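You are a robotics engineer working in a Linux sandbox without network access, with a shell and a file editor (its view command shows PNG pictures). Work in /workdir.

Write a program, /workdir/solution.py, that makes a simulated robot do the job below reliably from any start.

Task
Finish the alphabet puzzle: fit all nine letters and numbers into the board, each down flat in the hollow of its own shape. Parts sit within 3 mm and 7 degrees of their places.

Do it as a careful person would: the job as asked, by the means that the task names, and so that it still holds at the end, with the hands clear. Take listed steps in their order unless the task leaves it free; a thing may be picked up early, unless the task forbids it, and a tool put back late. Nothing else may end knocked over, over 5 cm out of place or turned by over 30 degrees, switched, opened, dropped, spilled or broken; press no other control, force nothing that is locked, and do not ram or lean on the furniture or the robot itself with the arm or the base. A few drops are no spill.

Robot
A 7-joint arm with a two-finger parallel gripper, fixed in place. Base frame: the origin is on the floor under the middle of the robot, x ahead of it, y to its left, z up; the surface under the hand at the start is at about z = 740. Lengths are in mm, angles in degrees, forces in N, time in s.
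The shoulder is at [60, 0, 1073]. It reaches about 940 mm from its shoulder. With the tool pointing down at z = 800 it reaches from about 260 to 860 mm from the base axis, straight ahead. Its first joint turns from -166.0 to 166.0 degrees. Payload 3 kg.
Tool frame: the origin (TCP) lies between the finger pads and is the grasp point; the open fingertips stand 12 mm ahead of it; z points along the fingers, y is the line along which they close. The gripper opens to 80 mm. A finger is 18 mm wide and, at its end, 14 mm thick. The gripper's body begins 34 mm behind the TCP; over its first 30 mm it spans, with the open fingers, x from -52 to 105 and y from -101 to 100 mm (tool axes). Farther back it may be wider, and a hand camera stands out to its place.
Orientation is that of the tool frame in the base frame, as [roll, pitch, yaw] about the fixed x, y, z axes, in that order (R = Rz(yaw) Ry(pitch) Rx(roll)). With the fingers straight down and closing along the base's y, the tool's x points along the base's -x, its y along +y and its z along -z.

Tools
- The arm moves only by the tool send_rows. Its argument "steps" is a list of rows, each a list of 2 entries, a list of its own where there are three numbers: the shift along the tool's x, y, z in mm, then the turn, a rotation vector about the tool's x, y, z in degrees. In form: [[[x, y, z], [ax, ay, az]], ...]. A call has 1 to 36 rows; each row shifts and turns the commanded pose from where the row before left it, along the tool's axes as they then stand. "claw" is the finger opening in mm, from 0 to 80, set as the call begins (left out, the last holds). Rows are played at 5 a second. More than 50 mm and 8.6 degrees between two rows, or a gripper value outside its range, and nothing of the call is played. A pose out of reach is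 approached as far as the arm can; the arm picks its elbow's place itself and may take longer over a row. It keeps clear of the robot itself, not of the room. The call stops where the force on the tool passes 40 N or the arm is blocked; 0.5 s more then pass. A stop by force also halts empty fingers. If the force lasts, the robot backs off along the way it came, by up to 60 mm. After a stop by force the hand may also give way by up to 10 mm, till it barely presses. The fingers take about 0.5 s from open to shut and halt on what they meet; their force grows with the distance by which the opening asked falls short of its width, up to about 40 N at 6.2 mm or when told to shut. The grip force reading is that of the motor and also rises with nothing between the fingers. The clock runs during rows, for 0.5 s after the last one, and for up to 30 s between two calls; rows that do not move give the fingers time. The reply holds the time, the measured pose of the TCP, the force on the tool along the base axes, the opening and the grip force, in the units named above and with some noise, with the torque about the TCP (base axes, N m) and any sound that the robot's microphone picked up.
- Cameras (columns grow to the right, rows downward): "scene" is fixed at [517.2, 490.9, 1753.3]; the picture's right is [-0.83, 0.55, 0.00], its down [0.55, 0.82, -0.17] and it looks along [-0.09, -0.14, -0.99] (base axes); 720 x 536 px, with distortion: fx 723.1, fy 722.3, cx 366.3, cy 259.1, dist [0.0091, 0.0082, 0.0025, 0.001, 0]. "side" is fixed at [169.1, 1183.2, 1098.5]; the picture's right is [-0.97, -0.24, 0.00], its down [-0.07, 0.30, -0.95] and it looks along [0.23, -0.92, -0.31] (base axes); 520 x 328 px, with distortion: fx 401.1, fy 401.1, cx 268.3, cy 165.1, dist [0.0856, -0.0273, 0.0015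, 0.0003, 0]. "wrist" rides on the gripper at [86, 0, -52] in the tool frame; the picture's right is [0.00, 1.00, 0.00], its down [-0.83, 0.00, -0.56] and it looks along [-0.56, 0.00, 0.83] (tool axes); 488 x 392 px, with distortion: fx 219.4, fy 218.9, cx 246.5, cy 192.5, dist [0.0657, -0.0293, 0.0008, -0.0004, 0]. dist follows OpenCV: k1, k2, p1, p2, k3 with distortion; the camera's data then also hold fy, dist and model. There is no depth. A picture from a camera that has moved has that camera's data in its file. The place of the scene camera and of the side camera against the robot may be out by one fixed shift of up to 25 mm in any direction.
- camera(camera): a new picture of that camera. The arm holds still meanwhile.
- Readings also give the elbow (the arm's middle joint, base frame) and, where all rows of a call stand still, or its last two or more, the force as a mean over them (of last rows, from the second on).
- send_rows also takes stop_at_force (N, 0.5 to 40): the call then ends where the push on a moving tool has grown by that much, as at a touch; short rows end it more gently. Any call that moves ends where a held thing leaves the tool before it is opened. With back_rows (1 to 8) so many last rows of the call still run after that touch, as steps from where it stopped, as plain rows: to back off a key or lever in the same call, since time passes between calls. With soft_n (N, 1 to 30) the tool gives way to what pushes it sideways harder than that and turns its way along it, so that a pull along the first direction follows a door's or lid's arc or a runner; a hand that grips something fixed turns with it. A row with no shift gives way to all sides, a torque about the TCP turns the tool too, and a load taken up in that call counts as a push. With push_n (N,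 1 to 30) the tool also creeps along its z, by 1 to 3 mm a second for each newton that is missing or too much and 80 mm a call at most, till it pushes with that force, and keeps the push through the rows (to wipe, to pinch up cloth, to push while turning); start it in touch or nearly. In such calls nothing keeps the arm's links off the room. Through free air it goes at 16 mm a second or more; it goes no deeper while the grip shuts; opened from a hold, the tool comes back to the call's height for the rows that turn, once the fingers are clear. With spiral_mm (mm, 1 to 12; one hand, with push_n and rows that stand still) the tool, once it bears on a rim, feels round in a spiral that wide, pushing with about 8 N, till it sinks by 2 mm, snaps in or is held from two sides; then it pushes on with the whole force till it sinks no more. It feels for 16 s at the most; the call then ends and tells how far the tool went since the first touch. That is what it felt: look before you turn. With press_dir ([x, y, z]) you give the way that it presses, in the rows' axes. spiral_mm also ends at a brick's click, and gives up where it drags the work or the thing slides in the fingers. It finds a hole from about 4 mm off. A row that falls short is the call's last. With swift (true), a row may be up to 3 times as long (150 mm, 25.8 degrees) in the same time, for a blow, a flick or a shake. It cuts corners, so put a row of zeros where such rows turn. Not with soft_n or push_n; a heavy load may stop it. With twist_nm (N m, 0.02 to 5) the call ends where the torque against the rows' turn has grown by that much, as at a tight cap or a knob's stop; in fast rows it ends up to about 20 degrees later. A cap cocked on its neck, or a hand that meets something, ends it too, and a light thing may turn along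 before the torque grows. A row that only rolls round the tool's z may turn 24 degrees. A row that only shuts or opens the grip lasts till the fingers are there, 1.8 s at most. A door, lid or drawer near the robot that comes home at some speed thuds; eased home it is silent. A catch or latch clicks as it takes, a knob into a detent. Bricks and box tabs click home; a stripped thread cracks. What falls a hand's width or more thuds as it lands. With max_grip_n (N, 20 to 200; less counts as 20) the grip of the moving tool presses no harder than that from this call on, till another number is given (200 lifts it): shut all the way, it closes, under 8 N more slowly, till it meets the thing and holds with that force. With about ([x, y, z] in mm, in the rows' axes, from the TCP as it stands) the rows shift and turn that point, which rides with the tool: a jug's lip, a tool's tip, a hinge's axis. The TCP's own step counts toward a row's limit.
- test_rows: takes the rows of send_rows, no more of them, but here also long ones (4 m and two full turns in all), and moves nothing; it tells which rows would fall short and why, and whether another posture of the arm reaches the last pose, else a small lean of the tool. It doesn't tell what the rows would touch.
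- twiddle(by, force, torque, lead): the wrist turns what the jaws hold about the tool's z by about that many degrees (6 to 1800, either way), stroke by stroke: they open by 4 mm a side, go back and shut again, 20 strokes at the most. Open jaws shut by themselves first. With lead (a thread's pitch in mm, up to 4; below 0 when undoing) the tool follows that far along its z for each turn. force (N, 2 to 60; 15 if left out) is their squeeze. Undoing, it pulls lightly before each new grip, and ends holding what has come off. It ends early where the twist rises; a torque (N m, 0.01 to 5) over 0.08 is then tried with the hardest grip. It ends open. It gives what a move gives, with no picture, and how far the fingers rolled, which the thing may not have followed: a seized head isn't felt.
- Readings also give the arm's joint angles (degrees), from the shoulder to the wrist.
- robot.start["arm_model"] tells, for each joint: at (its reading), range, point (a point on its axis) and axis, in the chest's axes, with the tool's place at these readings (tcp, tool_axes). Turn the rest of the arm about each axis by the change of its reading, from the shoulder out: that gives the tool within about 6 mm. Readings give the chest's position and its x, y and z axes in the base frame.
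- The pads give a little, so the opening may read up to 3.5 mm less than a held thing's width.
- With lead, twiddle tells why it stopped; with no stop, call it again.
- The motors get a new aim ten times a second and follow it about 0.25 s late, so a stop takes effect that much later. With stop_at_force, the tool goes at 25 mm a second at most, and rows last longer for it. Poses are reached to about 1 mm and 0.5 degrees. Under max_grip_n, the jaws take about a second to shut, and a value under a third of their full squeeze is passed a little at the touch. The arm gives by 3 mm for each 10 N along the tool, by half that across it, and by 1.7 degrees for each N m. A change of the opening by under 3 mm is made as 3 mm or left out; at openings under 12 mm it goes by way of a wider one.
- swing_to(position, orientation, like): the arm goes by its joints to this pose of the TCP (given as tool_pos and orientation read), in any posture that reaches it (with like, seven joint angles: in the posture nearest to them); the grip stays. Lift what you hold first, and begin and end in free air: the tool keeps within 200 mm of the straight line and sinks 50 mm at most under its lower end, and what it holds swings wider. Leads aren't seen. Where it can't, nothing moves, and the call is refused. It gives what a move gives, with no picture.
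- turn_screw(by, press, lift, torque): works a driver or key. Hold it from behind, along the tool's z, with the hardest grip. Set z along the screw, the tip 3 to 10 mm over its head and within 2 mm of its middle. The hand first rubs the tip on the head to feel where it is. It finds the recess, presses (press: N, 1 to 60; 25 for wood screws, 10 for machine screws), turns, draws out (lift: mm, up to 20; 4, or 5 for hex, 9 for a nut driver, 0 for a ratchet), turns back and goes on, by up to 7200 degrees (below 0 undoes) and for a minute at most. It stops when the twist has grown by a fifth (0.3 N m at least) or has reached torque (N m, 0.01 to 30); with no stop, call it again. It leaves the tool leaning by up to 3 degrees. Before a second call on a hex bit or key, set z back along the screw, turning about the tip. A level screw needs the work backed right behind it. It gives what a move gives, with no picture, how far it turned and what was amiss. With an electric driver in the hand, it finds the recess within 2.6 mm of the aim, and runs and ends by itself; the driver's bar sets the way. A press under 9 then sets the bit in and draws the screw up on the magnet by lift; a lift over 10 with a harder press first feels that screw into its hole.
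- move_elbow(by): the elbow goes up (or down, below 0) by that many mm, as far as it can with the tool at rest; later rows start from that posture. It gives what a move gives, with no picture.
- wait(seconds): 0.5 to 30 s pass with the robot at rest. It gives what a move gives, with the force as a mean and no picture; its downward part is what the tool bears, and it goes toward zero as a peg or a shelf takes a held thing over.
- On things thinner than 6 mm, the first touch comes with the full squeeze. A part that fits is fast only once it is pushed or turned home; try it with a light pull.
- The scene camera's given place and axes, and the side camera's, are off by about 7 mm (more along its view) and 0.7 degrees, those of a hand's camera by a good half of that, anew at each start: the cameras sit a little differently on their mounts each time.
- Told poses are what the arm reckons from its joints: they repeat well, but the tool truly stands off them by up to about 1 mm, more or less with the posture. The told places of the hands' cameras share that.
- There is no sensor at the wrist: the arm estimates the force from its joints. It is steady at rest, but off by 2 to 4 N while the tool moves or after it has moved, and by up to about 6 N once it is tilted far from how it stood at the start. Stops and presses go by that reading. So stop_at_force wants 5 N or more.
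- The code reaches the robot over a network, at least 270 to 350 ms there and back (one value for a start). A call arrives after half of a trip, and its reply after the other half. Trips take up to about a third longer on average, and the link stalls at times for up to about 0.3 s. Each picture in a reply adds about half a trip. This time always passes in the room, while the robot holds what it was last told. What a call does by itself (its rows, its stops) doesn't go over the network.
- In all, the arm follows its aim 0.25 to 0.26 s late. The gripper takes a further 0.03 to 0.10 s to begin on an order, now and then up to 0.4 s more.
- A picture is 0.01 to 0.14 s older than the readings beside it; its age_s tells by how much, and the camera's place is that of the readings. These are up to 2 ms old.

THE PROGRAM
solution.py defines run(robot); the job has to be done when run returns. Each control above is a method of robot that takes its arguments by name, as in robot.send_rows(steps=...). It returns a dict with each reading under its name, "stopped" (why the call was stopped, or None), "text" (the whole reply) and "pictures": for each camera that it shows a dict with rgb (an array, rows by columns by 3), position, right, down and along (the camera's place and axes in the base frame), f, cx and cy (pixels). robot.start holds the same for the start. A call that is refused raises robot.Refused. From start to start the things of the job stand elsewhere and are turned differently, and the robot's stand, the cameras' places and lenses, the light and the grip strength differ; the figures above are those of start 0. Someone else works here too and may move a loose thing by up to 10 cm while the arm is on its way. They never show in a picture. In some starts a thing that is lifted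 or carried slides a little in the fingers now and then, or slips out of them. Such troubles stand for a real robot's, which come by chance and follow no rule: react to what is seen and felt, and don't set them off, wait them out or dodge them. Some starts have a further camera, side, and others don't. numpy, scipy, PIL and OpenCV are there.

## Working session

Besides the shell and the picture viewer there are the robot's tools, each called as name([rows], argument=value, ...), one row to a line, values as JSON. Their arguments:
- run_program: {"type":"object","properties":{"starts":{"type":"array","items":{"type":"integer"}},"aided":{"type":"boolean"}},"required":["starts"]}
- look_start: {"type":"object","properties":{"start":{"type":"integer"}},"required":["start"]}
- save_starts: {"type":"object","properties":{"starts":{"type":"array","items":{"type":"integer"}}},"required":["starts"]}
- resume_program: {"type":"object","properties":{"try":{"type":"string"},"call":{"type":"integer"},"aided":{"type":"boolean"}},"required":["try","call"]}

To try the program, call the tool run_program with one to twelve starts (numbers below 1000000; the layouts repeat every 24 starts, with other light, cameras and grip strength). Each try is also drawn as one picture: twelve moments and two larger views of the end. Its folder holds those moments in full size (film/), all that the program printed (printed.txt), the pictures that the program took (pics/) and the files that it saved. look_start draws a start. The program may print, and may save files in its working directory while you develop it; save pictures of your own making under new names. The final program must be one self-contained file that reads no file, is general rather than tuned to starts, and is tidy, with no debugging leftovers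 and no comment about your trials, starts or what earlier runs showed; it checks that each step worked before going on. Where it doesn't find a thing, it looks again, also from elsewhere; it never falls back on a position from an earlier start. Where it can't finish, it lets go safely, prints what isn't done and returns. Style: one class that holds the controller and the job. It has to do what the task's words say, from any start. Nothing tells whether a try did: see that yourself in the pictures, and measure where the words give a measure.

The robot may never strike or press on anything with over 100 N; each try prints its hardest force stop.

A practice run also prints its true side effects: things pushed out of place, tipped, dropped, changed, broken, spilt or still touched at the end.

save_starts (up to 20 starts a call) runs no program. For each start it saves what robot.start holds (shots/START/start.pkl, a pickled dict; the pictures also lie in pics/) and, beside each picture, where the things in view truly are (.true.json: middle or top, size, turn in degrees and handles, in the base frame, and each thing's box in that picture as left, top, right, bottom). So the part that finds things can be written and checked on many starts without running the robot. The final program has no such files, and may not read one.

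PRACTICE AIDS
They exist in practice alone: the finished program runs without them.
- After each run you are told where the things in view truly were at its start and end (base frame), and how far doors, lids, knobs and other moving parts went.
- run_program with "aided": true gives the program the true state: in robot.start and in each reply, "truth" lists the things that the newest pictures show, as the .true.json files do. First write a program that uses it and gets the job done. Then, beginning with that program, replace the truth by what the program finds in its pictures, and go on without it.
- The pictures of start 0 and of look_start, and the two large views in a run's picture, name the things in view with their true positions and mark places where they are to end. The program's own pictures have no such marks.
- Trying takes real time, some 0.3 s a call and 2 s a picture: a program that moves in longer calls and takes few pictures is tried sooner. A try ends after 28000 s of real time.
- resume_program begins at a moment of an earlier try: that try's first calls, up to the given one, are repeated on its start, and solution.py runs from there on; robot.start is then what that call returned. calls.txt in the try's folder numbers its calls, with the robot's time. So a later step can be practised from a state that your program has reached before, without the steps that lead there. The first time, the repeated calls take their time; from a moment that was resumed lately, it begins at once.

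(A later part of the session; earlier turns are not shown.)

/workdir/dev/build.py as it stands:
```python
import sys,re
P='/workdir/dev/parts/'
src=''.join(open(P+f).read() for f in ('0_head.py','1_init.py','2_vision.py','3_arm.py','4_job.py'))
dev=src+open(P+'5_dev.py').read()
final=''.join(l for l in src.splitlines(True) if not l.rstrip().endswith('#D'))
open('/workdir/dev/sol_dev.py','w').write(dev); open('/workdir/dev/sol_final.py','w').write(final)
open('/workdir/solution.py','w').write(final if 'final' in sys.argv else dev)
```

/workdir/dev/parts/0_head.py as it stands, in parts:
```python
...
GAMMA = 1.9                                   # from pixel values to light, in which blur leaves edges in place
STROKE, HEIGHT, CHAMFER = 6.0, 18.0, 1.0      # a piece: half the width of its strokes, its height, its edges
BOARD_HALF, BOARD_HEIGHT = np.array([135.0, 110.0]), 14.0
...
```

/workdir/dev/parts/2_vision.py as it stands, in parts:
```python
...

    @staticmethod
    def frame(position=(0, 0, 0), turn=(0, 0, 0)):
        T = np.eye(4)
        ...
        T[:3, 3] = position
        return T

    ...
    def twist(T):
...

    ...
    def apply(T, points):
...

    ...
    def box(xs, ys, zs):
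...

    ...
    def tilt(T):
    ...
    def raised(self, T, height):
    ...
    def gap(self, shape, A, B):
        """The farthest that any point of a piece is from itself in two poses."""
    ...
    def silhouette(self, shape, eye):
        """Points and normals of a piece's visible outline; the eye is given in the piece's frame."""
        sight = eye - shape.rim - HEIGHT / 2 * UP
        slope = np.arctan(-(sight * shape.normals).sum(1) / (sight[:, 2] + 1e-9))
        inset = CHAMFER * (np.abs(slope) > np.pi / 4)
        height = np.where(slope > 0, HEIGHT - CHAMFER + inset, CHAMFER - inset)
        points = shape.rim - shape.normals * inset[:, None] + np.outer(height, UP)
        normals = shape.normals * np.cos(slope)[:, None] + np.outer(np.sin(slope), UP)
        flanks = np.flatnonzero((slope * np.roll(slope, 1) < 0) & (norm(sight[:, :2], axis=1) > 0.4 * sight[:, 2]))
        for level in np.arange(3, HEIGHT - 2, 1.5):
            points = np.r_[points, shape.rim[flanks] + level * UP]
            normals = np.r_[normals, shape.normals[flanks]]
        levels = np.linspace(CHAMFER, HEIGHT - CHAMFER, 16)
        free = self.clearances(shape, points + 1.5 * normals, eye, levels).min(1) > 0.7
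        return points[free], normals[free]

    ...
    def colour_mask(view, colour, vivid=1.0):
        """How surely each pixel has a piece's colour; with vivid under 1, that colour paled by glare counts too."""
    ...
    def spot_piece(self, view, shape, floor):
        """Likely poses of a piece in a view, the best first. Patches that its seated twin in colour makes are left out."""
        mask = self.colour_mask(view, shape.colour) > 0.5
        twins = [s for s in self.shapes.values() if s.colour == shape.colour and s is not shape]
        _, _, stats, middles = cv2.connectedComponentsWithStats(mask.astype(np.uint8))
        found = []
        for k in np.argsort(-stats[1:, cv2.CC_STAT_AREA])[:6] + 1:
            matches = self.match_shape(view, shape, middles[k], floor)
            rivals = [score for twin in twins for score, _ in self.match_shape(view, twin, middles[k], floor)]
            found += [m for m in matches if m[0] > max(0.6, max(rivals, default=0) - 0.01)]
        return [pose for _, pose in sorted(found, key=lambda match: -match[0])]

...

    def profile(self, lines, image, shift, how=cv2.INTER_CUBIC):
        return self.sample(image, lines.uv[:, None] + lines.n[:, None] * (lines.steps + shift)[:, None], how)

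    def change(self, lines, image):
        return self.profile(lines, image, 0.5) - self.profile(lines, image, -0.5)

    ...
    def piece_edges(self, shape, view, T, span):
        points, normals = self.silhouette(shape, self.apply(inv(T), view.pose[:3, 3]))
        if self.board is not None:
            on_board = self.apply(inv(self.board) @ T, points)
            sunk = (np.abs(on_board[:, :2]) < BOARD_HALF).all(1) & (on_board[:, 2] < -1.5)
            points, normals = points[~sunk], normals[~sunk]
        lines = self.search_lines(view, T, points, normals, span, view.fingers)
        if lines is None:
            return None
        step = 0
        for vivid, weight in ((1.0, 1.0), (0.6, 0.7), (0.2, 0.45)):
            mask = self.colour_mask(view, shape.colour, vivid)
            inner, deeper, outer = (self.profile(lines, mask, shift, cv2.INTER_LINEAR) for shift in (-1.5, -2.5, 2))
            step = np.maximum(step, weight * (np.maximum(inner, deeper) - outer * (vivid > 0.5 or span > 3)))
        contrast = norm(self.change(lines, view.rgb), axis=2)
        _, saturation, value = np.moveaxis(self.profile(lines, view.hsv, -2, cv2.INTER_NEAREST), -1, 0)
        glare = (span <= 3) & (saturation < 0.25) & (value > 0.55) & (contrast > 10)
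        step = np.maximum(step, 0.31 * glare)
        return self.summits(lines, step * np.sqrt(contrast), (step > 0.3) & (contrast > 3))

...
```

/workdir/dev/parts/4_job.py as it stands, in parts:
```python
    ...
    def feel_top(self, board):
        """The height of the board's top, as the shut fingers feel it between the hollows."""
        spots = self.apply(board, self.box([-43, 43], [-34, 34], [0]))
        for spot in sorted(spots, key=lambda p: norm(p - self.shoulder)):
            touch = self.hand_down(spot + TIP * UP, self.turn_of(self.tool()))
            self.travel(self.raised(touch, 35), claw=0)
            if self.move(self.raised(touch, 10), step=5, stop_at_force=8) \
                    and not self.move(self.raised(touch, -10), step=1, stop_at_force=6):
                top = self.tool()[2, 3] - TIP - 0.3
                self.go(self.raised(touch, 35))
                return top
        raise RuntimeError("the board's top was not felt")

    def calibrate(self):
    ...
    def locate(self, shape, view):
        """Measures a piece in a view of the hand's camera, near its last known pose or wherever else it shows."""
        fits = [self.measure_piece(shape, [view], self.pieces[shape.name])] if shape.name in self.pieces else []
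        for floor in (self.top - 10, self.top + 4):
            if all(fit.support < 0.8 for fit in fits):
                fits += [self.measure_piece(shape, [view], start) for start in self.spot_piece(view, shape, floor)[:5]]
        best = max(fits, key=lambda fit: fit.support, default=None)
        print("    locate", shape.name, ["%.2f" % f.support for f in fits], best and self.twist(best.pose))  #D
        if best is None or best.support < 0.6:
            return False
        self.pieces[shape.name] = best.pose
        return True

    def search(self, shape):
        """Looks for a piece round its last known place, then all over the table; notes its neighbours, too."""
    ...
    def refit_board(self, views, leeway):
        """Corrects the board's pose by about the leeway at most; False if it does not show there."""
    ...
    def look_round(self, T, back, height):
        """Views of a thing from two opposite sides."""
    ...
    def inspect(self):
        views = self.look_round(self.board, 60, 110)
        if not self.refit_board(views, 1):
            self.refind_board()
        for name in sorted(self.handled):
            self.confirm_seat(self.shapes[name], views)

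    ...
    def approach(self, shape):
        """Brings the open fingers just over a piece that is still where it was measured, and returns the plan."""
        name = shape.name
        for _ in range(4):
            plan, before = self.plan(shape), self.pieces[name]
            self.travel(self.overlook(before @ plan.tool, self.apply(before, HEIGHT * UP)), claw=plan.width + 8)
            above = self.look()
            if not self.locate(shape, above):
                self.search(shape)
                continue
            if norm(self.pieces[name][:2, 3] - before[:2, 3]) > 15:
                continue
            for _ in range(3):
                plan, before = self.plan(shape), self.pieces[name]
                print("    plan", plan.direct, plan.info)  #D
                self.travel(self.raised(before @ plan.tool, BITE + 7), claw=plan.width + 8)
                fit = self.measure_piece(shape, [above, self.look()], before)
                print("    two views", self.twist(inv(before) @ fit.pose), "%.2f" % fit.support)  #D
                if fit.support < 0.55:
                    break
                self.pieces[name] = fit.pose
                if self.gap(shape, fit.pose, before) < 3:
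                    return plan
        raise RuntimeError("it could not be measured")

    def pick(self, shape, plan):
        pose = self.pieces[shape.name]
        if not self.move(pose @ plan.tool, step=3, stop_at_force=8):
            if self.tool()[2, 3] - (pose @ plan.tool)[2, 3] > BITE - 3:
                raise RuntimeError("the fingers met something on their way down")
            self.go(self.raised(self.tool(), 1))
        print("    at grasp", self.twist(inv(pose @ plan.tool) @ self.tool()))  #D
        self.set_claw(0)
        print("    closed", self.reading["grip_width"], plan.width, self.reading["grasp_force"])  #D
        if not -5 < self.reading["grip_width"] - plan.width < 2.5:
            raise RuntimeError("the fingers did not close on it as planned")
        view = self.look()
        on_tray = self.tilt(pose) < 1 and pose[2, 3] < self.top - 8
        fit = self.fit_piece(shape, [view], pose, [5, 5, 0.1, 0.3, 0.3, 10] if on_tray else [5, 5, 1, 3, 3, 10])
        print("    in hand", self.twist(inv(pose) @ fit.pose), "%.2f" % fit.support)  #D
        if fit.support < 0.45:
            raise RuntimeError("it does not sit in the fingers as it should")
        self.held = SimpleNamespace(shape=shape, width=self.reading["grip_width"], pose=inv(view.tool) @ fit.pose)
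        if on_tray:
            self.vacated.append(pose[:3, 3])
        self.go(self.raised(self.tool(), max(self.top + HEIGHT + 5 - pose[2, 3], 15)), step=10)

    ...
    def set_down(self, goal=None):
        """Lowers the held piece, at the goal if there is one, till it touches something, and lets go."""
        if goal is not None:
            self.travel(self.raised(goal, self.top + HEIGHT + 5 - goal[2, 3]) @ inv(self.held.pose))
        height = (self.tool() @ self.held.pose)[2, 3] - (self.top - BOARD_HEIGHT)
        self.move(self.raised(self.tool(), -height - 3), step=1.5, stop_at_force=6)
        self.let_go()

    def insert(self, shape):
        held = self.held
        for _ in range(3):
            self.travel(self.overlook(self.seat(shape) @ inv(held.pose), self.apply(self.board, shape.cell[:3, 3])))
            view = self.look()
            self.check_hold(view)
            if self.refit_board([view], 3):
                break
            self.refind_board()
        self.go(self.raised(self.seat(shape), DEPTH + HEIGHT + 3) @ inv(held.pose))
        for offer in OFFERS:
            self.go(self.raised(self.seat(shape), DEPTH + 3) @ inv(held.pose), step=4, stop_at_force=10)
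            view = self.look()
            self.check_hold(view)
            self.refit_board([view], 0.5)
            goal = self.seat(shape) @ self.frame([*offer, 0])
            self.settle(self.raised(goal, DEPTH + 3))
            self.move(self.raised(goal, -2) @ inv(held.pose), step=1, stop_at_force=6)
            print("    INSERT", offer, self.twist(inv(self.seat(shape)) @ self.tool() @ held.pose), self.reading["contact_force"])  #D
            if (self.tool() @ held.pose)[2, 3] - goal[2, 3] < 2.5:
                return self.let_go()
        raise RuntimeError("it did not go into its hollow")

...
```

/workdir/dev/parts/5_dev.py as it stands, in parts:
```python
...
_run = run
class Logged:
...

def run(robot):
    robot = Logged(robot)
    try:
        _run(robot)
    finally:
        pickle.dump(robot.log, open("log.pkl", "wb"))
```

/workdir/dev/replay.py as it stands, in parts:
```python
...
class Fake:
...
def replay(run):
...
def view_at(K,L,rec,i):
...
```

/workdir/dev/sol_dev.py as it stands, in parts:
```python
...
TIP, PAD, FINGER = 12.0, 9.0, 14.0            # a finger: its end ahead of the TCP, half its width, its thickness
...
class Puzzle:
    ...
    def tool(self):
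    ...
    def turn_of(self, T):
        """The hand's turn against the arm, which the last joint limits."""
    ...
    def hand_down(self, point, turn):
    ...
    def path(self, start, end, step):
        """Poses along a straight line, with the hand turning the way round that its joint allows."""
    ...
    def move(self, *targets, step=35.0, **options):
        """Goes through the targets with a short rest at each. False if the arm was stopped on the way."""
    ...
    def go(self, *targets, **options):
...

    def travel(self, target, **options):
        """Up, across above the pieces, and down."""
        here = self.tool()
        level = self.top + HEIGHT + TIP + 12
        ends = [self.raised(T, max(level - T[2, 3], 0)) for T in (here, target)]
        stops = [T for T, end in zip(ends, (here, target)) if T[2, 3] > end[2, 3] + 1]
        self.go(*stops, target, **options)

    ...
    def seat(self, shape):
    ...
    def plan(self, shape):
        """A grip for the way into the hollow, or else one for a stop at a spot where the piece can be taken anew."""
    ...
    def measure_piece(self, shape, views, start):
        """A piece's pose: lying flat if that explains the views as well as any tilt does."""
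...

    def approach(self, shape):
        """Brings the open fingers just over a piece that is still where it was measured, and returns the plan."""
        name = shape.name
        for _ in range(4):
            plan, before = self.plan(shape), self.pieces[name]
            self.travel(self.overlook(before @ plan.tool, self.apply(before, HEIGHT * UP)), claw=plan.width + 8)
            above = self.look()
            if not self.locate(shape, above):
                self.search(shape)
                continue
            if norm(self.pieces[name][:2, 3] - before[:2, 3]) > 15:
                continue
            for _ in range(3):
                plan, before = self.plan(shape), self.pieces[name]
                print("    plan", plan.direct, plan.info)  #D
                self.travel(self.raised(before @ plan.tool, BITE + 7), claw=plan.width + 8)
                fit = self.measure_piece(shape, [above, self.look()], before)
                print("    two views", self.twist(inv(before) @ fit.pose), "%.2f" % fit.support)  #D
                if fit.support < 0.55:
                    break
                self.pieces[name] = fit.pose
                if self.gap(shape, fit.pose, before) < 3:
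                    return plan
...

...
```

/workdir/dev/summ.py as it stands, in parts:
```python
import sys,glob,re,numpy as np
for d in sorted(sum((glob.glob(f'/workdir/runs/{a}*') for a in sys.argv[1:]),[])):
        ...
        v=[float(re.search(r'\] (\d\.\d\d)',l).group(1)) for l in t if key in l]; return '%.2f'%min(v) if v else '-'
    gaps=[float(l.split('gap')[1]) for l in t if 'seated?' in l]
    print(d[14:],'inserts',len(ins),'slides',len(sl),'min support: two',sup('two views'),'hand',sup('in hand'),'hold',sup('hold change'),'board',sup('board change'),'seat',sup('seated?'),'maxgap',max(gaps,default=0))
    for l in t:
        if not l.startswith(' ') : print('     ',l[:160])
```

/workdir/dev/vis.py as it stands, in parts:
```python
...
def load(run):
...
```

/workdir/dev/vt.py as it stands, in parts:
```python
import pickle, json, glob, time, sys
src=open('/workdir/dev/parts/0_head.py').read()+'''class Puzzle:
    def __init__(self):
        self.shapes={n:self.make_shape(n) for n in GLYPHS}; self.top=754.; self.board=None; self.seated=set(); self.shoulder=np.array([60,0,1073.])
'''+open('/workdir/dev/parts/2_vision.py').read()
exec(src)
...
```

View /tmp/a.png

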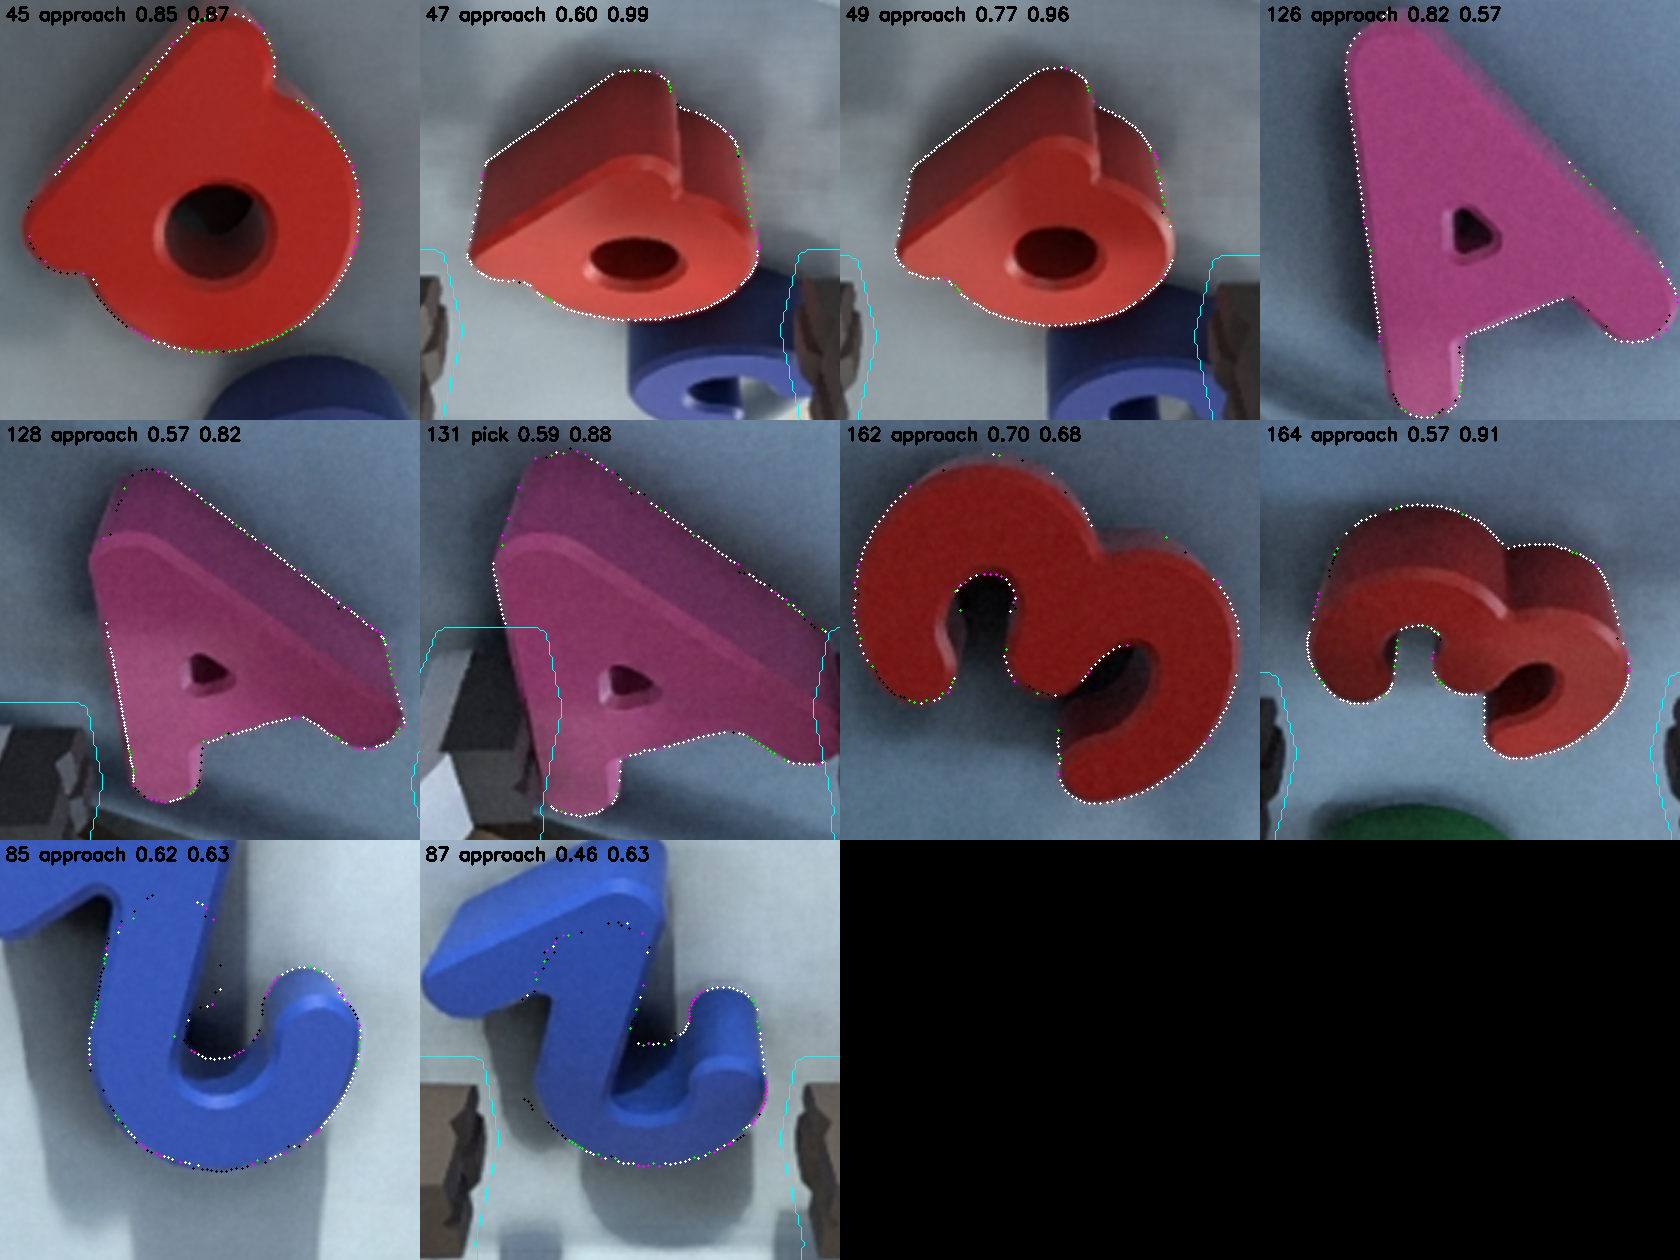

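```bash
cd /workdir/dev && cp sol_dev.py sol_old.py && python - <<'E'
p='parts/2_vision.py'; s=open(p).read()
def rep(a,b):
    global s
    assert s.count(a)==1,(a,s.count(a)); s=s.replace(a,b)
rep('''        """Points and normals of a piece's visible outline; the eye is given in the piece's frame."""
''','''        """Points and normals of a piece's outline, as an eye that is given in the piece's frame sees it.

        Sides that are seen at a glancing angle are left out, since they mirror the ground and have no clear edge.
        """
''')
rep('''        flanks = np.flatnonzero(''','''        clear = (slope > 0) | (slope < -GLANCE)
        points, normals = points[clear], normals[clear]
        flanks = np.flatnonzero(''')
rep('''        step = 0
        for vivid, weight in ((1.0, 1.0), (0.6, 0.7), (0.2, 0.45)):
            mask = self.colour_mask(view, shape.colour, vivid)
            inner, deeper, outer = (self.profile(lines, mask, shift, cv2.INTER_LINEAR) for shift in (-1.5, -2.5, 2))
            step = np.maximum(step, weight * (np.maximum(inner, deeper) - outer * (vivid > 0.5 or span > 3)))
''','''        step = 0
        for vivid, weight in ((1.0, 1.0), (0.6, 0.7), (0.2, 0.45)):
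            mask = self.colour_mask(view, shape.colour, vivid)
            inner = np.maximum(self.profile(lines, mask, -1.5), self.profile(lines, mask, -2.5)).clip(0, 1)
            if vivid > 0.5 or span > 3:
                outer = self.profile(lines, mask, 2).clip(0, 1)
            else:
                outer = self.profile(lines, self.colour_mask(view, shape.colour), 3).clip(0, 1)
            step = np.maximum(step, weight * (inner - outer))
''')
open(p,'w').write(s)
p='parts/0_head.py'; s=open(p).read()
rep("STROKE, HEIGHT, CHAMFER =","GLANCE = np.radians(22)                       # a side that is seen more flatly than this acts as a mirror\nSTROKE, HEIGHT, CHAMFER =")
open(p,'w').write(s)
E
python build.py
cat > t_cmp2.py <<'E'
"""single-view locate and two-view fits at each approach, old against new code, with the truth"""
from replay import *
import sol_dev as S, sol_old as O, collections, os
from numpy.linalg import inv
if 'GL' in os.environ: S.GLANCE=np.radians(float(os.environ['GL']))
rows=[]
for run in sys.argv[1:]:
    L,rec=replay(run); Ks=[O.Puzzle(Fake(L)),S.Puzzle(Fake(L))]; ids=sorted(rec)
    for n,i in enumerate(ids):
        r=rec[i]; p=rec[ids[n-1]]
        if r['caller']!='approach' or not r['fits'] or r['fits'][0]['n']!=2 or p['fits'][0]['n']!=1: continue
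        name=r['fits'][0]['what']; start=p['pieces'][name]; out=[]
        if np.linalg.norm(start[:2,3]-r['pieces'][name][:2,3])>12: continue
        for K in Ks:
            a=view_at(K,L,rec,ids[n-1]); b=view_at(K,L,rec,i); sh=K.shapes[name]
            f1=K.measure_piece(sh,[a],start); f2=K.measure_piece(sh,[a,b],f1.pose)
            out+= [f1.support,K.gap(sh,f1.pose,f2.pose),f2.support,f2.pose[2,3]-K.top+10,K.tilt(f2.pose)]
        rows.append(out)
        if out[5]<.75 or out[6]>2 or out[7]<.72 or abs(out[8])>1.3 or out[9]>1: print(run,i,name,np.array(out))
v=np.array(rows); v=v[(abs(v[:,8])<6)&(v[:,9]<10)]; print(len(v),'\nmin',v.min(0),'\nmean',v.mean(0),'\nstd',v.std(0),'\nmax',v.max(0))
E
(python t_cmp2.py 010_start8 010_start22 010_start1 011_start3 011_start6 011_start12 > /tmp/o1 2>&1 &  python t_cmp2.py 010_start10 010_start11 010_start19 011_start4 011_start13 011_start14 > /tmp/o2 2>&1; wait); cat /tmp/o1 /tmp/o2
```

```text
010_start8 110 A [ 0.94  1.11  0.74  0.    0.    0.96  2.24  0.79 -0.44  4.31]
010_start8 130 1 [0.85 0.57 0.77 0.23 0.   0.9  0.5  0.66 0.12 0.  ]
010_start22 204 b [0.67 0.34 0.64 3.91 0.   0.75 1.9  0.62 3.92 0.  ]
010_start1 76 B [ 0.93  0.17  0.74 -0.01  0.    1.    0.19  0.71  0.03  0.  ]
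011_start6 148 A [0.84 1.38 0.73 0.35 0.   0.81 0.91 0.68 0.48 0.  ]
011_start6 188 1 [ 0.8   0.58  0.79  9.79 18.78  0.81  0.65  0.79  9.78 18.8 ]
011_start12 115 A [ 0.85  0.87  0.75 -0.02  0.    0.87  0.86  0.67  0.01  0.  ]
62 
min [ 0.65  0.03  0.56 -4.95  0.    0.75  0.03  0.62 -0.44  0.  ] 
mean [ 0.87  0.41  0.82 -0.01  0.    0.91  0.38  0.85  0.1   0.07] 
std [0.07 0.76 0.09 0.83 0.   0.06 0.39 0.08 0.54 0.54] 
max [0.99 6.01 0.99 3.91 0.   1.   2.24 1.   3.92 4.31]
010_start10 76 B [ 0.93  0.17  0.74 -0.01  0.    1.    0.19  0.71  0.03  0.  ]
010_start11 128 A [ 0.9   0.06  0.85 10.13  0.    0.95  0.07  0.84 10.15  0.  ]
010_start19 96 2 [0.75 0.27 0.75 0.24 0.   0.71 0.34 0.73 0.19 0.  ]
010_start19 131 1 [0.79 0.16 0.78 0.08 0.   0.87 0.45 0.71 0.1  0.  ]
011_start4 34 b [ 0.88  0.2   0.84 10.01  0.    0.77  0.27  0.77 10.    0.  ]
011_start4 222 c [0.92 0.39 0.81 4.32 0.   0.92 0.44 0.86 4.35 0.  ]
011_start13 34 b [ 0.85  1.39  0.84 14.19 30.27  0.88  1.99  0.81 14.26 30.4 ]
011_start13 49 b [ 0.92  0.16  0.9  10.28  0.    0.87  0.13  0.87 10.33  0.  ]
011_start13 66 a [0.79 0.44 0.8  0.18 0.   0.74 0.38 0.74 0.29 0.  ]
011_start13 87 c [ 0.6   8.    0.45  0.02  0.    0.74 18.34  0.43  0.36  0.  ]
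56 
min [ 0.6   0.06  0.45 -0.47  0.    0.71  0.06  0.43 -0.43  0.  ] 
mean [0.88 0.42 0.85 0.2  0.   0.91 0.64 0.86 0.23 0.  ] 
std [0.07 1.05 0.08 0.62 0.   0.06 2.4  0.08 0.62 0.  ] 
max [ 0.99  8.    0.99  4.32  0.    1.   18.34  1.    4.35  0.  ]
```

```bash
cd /workdir/dev && python v2.py 011_start6 146 148 011_start12 113 115 010_start8 108 110 011_start13 64 66
```

```text
(no output)
```

View /tmp/a.png

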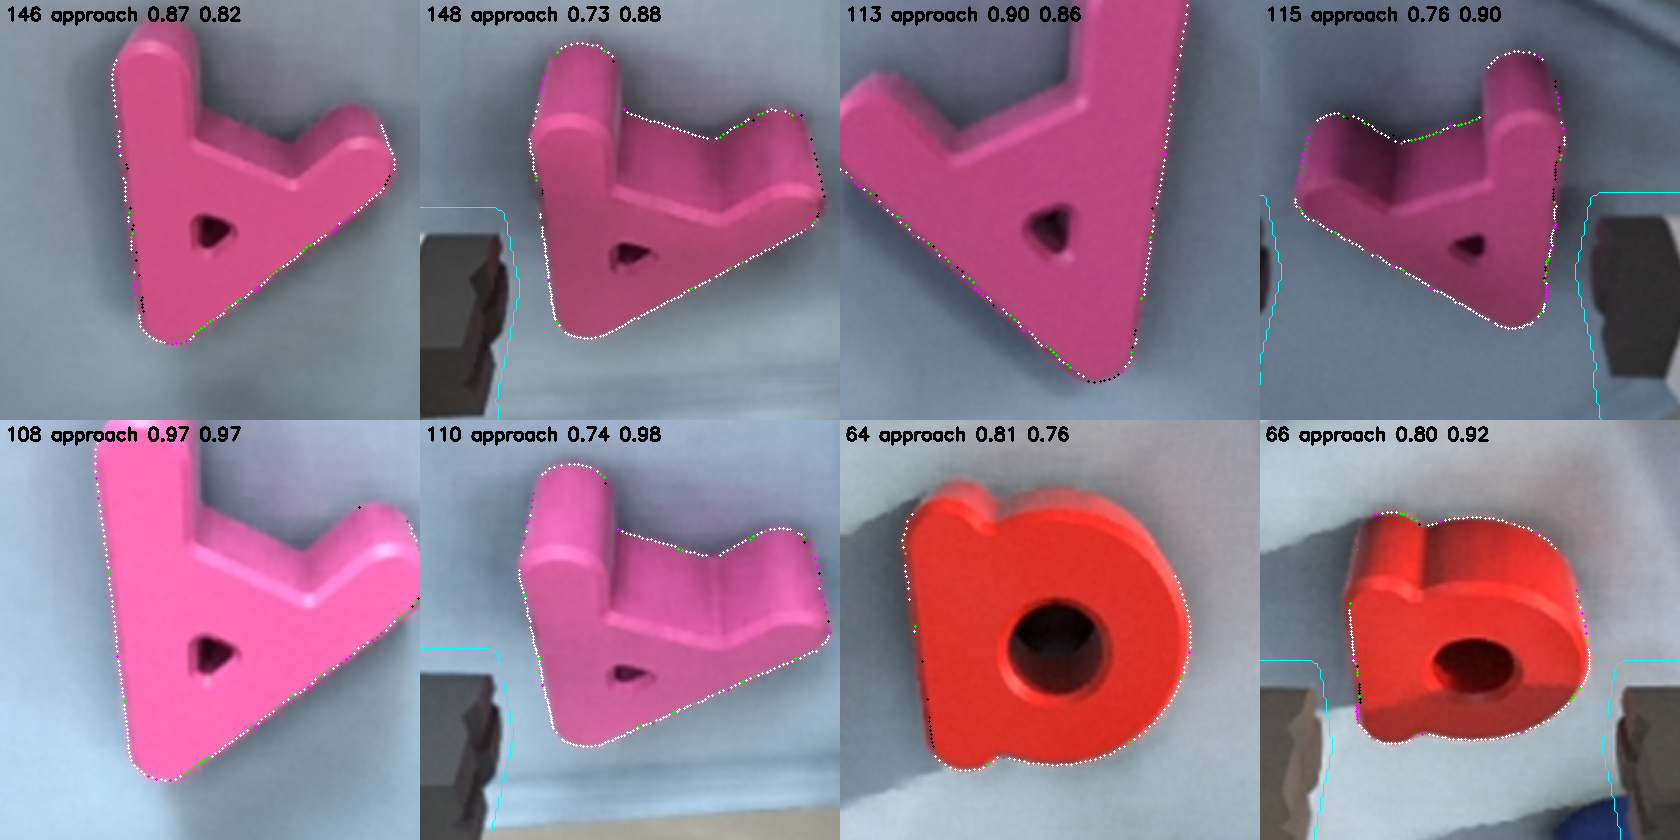

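```bash
cd /workdir/dev && python - <<'E'
def rep(a,b):
    global s
    assert s.count(a)==1,(a,s.count(a)); s=s.replace(a,b)
p='parts/2_vision.py'; s=open(p).read()
rep('''        twins = [s for s in self.shapes.values() if s.colour == shape.colour and s is not shape]
''','')
rep("for twin in twins for score","for twin in self.twins(shape) for score")
rep('''        """Likely poses of a piece in a view, the best first. Patches that its seated twin in colour makes are left out."""''',
    '''        """Likely poses of a piece in a view, the best first; patches that look more like its twin are left out."""''')
rep('''    @staticmethod
    def distance(shape, points):''','''    def twins(self, shape):
        return [other for other in self.shapes.values() if other.colour == shape.colour and other is not shape]

    @staticmethod
    def distance(shape, points):''')
rep('''            inner = np.maximum(self.profile(lines, mask, -1.5), self.profile(lines, mask, -2.5)).clip(0, 1)
            if vivid > 0.5 or span > 3:
                outer = self.profile(lines, mask, 2).clip(0, 1)
            else:
                outer = self.profile(lines, self.colour_mask(view, shape.colour), 3).clip(0, 1)
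            step = np.maximum(step, weight * (inner - outer))
''','''            inner = np.maximum(self.profile(lines, mask, -1.5), self.profile(lines, mask, -2.5))
            if vivid > 0.5 or span > 3:
                outer = self.profile(lines, mask, 2)
            else:
                outer = self.profile(lines, self.colour_mask(view, shape.colour), 3)
            step = np.maximum(step, weight * (inner - outer))
''')
rep('''    def profile(self, lines, image, shift, how=cv2.INTER_CUBIC):''','''    def profile(self, lines, image, shift, how=cv2.INTER_LINEAR):''')
rep('''        return self.profile(lines, image, 0.5) - self.profile(lines, image, -0.5)''','''        return self.profile(lines, image, 0.5, cv2.INTER_CUBIC) - self.profile(lines, image, -0.5, cv2.INTER_CUBIC)''')
open(p,'w').write(s)

p='parts/3_arm.py'; s=open(p).read()
rep('''    def travel(self, target, **options):''','''    def feel(self, target, step):
        """Goes towards a pose; True if it meets something. The force is noisy, so a stop counts when it comes twice."""
        for _ in range(4):
            before = self.tool()[:3, 3]
            if self.move(target, step=step, stop_at_force=6):
                return False
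            if norm(self.tool()[:3, 3] - before) < 1:
                break
            step = 1
        return True

    def travel(self, target, **options):''')
open(p,'w').write(s)

p='parts/4_job.py'; s=open(p).read()
old=s[s.index("        spots = self.apply(board, self.box([-43, 43]"):s.index('''        raise RuntimeError("the board's top was not felt")''')]
rep(old,'''        spots = self.apply(board, self.box([-43, 43], [-34, 34], [0]))
        for spot in sorted(spots, key=lambda p: norm(p - self.shoulder)):
            level = self.hand_down([*spot[:2], TIP], self.turn_of(self.tool()))
            low, high = sorted((spot[2], self.top))
            self.travel(self.raised(level, high + 30), claw=0)
            touched = self.feel(self.raised(level, high + 10), 5) or self.feel(self.raised(level, low - 12), 1)
            top = self.tool()[2, 3] - TIP - 0.3
            self.go(self.raised(level, high + 30))
            if touched and top < high + 10:
                return top
''')
rep('''        if not self.move(pose @ plan.tool, step=3, stop_at_force=8):
''','''        if self.feel(pose @ plan.tool, 3):
''')
rep('''        self.move(self.raised(self.tool(), -height - 3), step=1.5, stop_at_force=6)
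''','''        self.feel(self.raised(self.tool(), -height - 3), 1.5)
''')
rep('''        best = max(fits, key=lambda fit: fit.support, default=None)
        print("    locate", shape.name, ["%.2f" % f.support for f in fits], best and self.twist(best.pose))  #D
        if best is None or best.support < 0.6:
            return False
        self.pieces[shape.name] = best.pose
        return True
''','''        print("    locate", shape.name, ["%.2f" % f.support for f in fits], fits and self.twist(max(fits, key=lambda fit: fit.support).pose))  #D
        for fit in sorted(fits, key=lambda fit: -fit.support):
            if fit.support > 0.6 and not any(self.mistaken(fit, twin, view) for twin in self.twins(shape)):
                self.pieces[shape.name] = fit.pose
                return True
        return False

    def mistaken(self, fit, twin, view):
        """Whether what a fit has found is rather the other piece of that colour."""
        pose = self.pieces.get(twin.name)
        if pose is None or norm(pose[:2, 3] - fit.pose[:2, 3]) > 30 or fit.pose[2, 3] > pose[2, 3] + 12:
            return False
        print("    twin?", twin.name, "%.2f" % self.measure_piece(twin, [view], pose).support)  #D
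        return self.measure_piece(twin, [view], pose).support > fit.support - 0.15
''')
rep('''                if fit.support < 0.55:
                    break''','''                if fit.support < 0.5:
                    break''')
rep('''        views = self.look_round(self.board, 60, 110)
        if not self.refit_board(views, 1):''','''        views = self.look_round(self.board, 35, 130)
        if not self.refit_board(views, 0.3):''')
rep('''            print("    INSERT", offer, self.twist(inv(self.seat(shape)) @ self.tool() @ held.pose), self.reading["contact_force"])  #D''',
'''            print("    INSERT", offer, self.twist(inv(self.seat(shape)) @ self.tool() @ held.pose), "tool", self.tool()[:3, :3].T[:2] @ ((self.tool() @ held.pose)[:3, 3] - self.seat(shape)[:3, 3]) * [1, 1])  #D''')
open(p,'w').write(s)
E
python build.py
cat > t_twin.py <<'E'
from replay import *
import sol_dev as S
L,rec=replay('011_start13'); K=S.Puzzle(Fake(L))
for i in sorted(rec):
    if i<96 and any(f['what']=='c' for f in rec[i]['fits']):
        v=view_at(K,L,rec,i); print(i,rec[i]['caller'],K.pieces['c'][:3,3] if 'c' in K.pieces else None); print(K.locate(K.shapes['c'],v),K.pieces.get('c',np.eye(4))[:3,3])
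E
python t_twin.py
cat > t_off.py <<'E'
"""offers of earlier runs in the tool's axes"""
from replay import *
import re,glob
for d in sorted(glob.glob('/workdir/runs/01[01]_*')):
    t=open(d+'/printed.txt').read().splitlines(); seq=[]; 
    m=re.search(r'calibration.*',"\n".join(t)); 
    if not m: continue
    yaw=float(re.findall(r'(-?\d+\.\d*) *\]',[l for l in t if l.startswith('    board [')][-1])[0])
    out=[]
    for l in t:
        if ' plan ' in l: turn=float(re.search(r'array\(\[ *\S+, *(\S+)\]',l).group(1))
        if 'piece Piece' in l: 
            if len(seq)>1: out.append((name,seq))
            seq=[]; name=l.split()[2]
        if 'INSERT' in l:
            v=np.array(re.search(r'\) \[(.*?)\]',l).group(1).split(),float); seq.append((v,turn))
    if out:
        L=pickle.load(open(d+'/log.pkl','rb')); b=[x for x in L[0][2]['truth'] if 'board' in x['name']][0]['middle'] if 0 else None
        for name,seq in out:
            print(d[14:],name,'turn',seq[0][1],'yaw',yaw,' '.join('(%.1f %.1f z%.1f r%.1f)'%(v[0],v[1],v[2],v[5]) for v,_ in seq))
E
python t_off.py
```

```text
30 search [558.76 301.51 744.8 ]
    locate c ['0.00'] [ 558.76  301.51  744.8    -0.     -0.   -150.  ]
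False [558.76 301.51 744.8 ]
45 search [558.76 301.51 744.8 ]
    locate c ['0.00'] [ 558.76  301.51  744.8    -0.     -0.   -150.  ]
False [558.76 301.51 744.8 ]
83 approach [558.76 301.51 744.8 ]
    locate c ['0.89'] [ 558.48  302.78  744.52   -0.     -0.   -153.38]
True [558.48 302.78 744.52]
85 approach [705.72 318.6  743.39]
    locate c ['0.77'] [ 705.79  324.97  733.41    0.     -0.   -148.12]
    twin? 2 0.89
False [705.72 318.6  743.39]
87 approach [704.37 320.08 739.51]
    locate c ['0.67', '0.40', '0.38'] [ 711.3   328.47  735.96    0.     -0.   -154.45]
    twin? 2 0.88
False [704.37 320.08 739.51]
89 approach [704.37 320.08 739.51]
    locate c ['0.70'] [ 706.09  320.78  734.78    0.    -13.35 -166.45]
    twin? 2 0.89
False [704.37 320.08 739.51]
94 search None
    locate c ['0.80', '0.39', '0.53', '0.44'] [ 558.4   303.18  744.65    0.      0.   -156.08]
True [558.4  303.18 744.65]
010_start1 b turn 186.0 yaw -84.98 (-0.3 -0.2 z3.5 r0.1) (-0.5 -0.2 z3.9 r0.2) (0.4 -0.5 z-0.2 r0.3)
011_start4 c turn 78.0 yaw -88.29 (-0.4 0.5 z5.0 r-0.0) (-0.0 -0.3 z0.4 r-0.1)
011_start6 c turn 130.0 yaw -88.67 (0.1 0.0 z5.1 r-0.2) (-0.1 0.6 z4.9 r0.3) (-0.3 -0.5 z4.4 r-0.2) (1.1 0.5 z5.8 r-0.2) (-0.7 0.9 z4.9 r0.3) (-0.6 0.1 z0.1 r0.3)
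011_start6 B turn 123.0 yaw -88.67 (0.4 0.1 z5.0 r0.2) (-0.0 0.1 z5.0 r-0.1) (-0.0 -0.4 z1.0 r-0.1)
011_start6 1 turn 121.0 yaw -88.67 (-0.0 -0.1 z4.8 r-0.0) (-0.5 -0.1 z4.5 r0.0) (-0.6 -0.9 z0.4 r-0.0)
011_start6 3 turn 128.0 yaw -88.67 (-0.0 0.3 z4.8 r-0.1) (-0.0 -0.1 z0.1 r0.2)
```

```bash
cd /workdir/dev && python - <<'E'
p='parts/5_dev.py'; s=open(p).read()
s=s.replace('''def run(robot):
    robot = Logged(robot)
    try:
        _run(robot)
    finally:
''','''def run(robot):
    import contextlib, io
    robot, text = Logged(robot), io.StringIO()
    try:
        with contextlib.redirect_stdout(text):
            _run(robot)
    finally:
        open("debug.txt", "w").write(text.getvalue())
        print("\\n".join(l[:70] for l in text.getvalue().splitlines() if not l.startswith(" ")))
''')
open(p,'w').write(s)
s=open('summ.py').read()
s=s.replace("t=open(d+'/printed.txt')","t=open(d+'/debug.txt' if os.path.exists(d+'/debug.txt') else d+'/printed.txt')").replace("import sys,","import os,sys,")
s=s.replace("if not l.startswith(' ') : print","if not l.startswith(' ') and 'All nine' not in l: print").replace("l[:160]","l[:90]")
s=s.replace("gaps=[float(l.split('gap')[1]) for l in t if 'seated?' in l]","t=[l for l in t if '0.00 gap 0.00' not in l]; gaps=[float(l.split('gap')[1]) for l in t if 'seated?' in l]")
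open('summ.py','w').write(s)
E
python build.py; du -sh ../runs; df -h /workdir | tail -1
```

```text
1.3G	../runs
/dev/vda        252G  2.8G   79G   4% /
```

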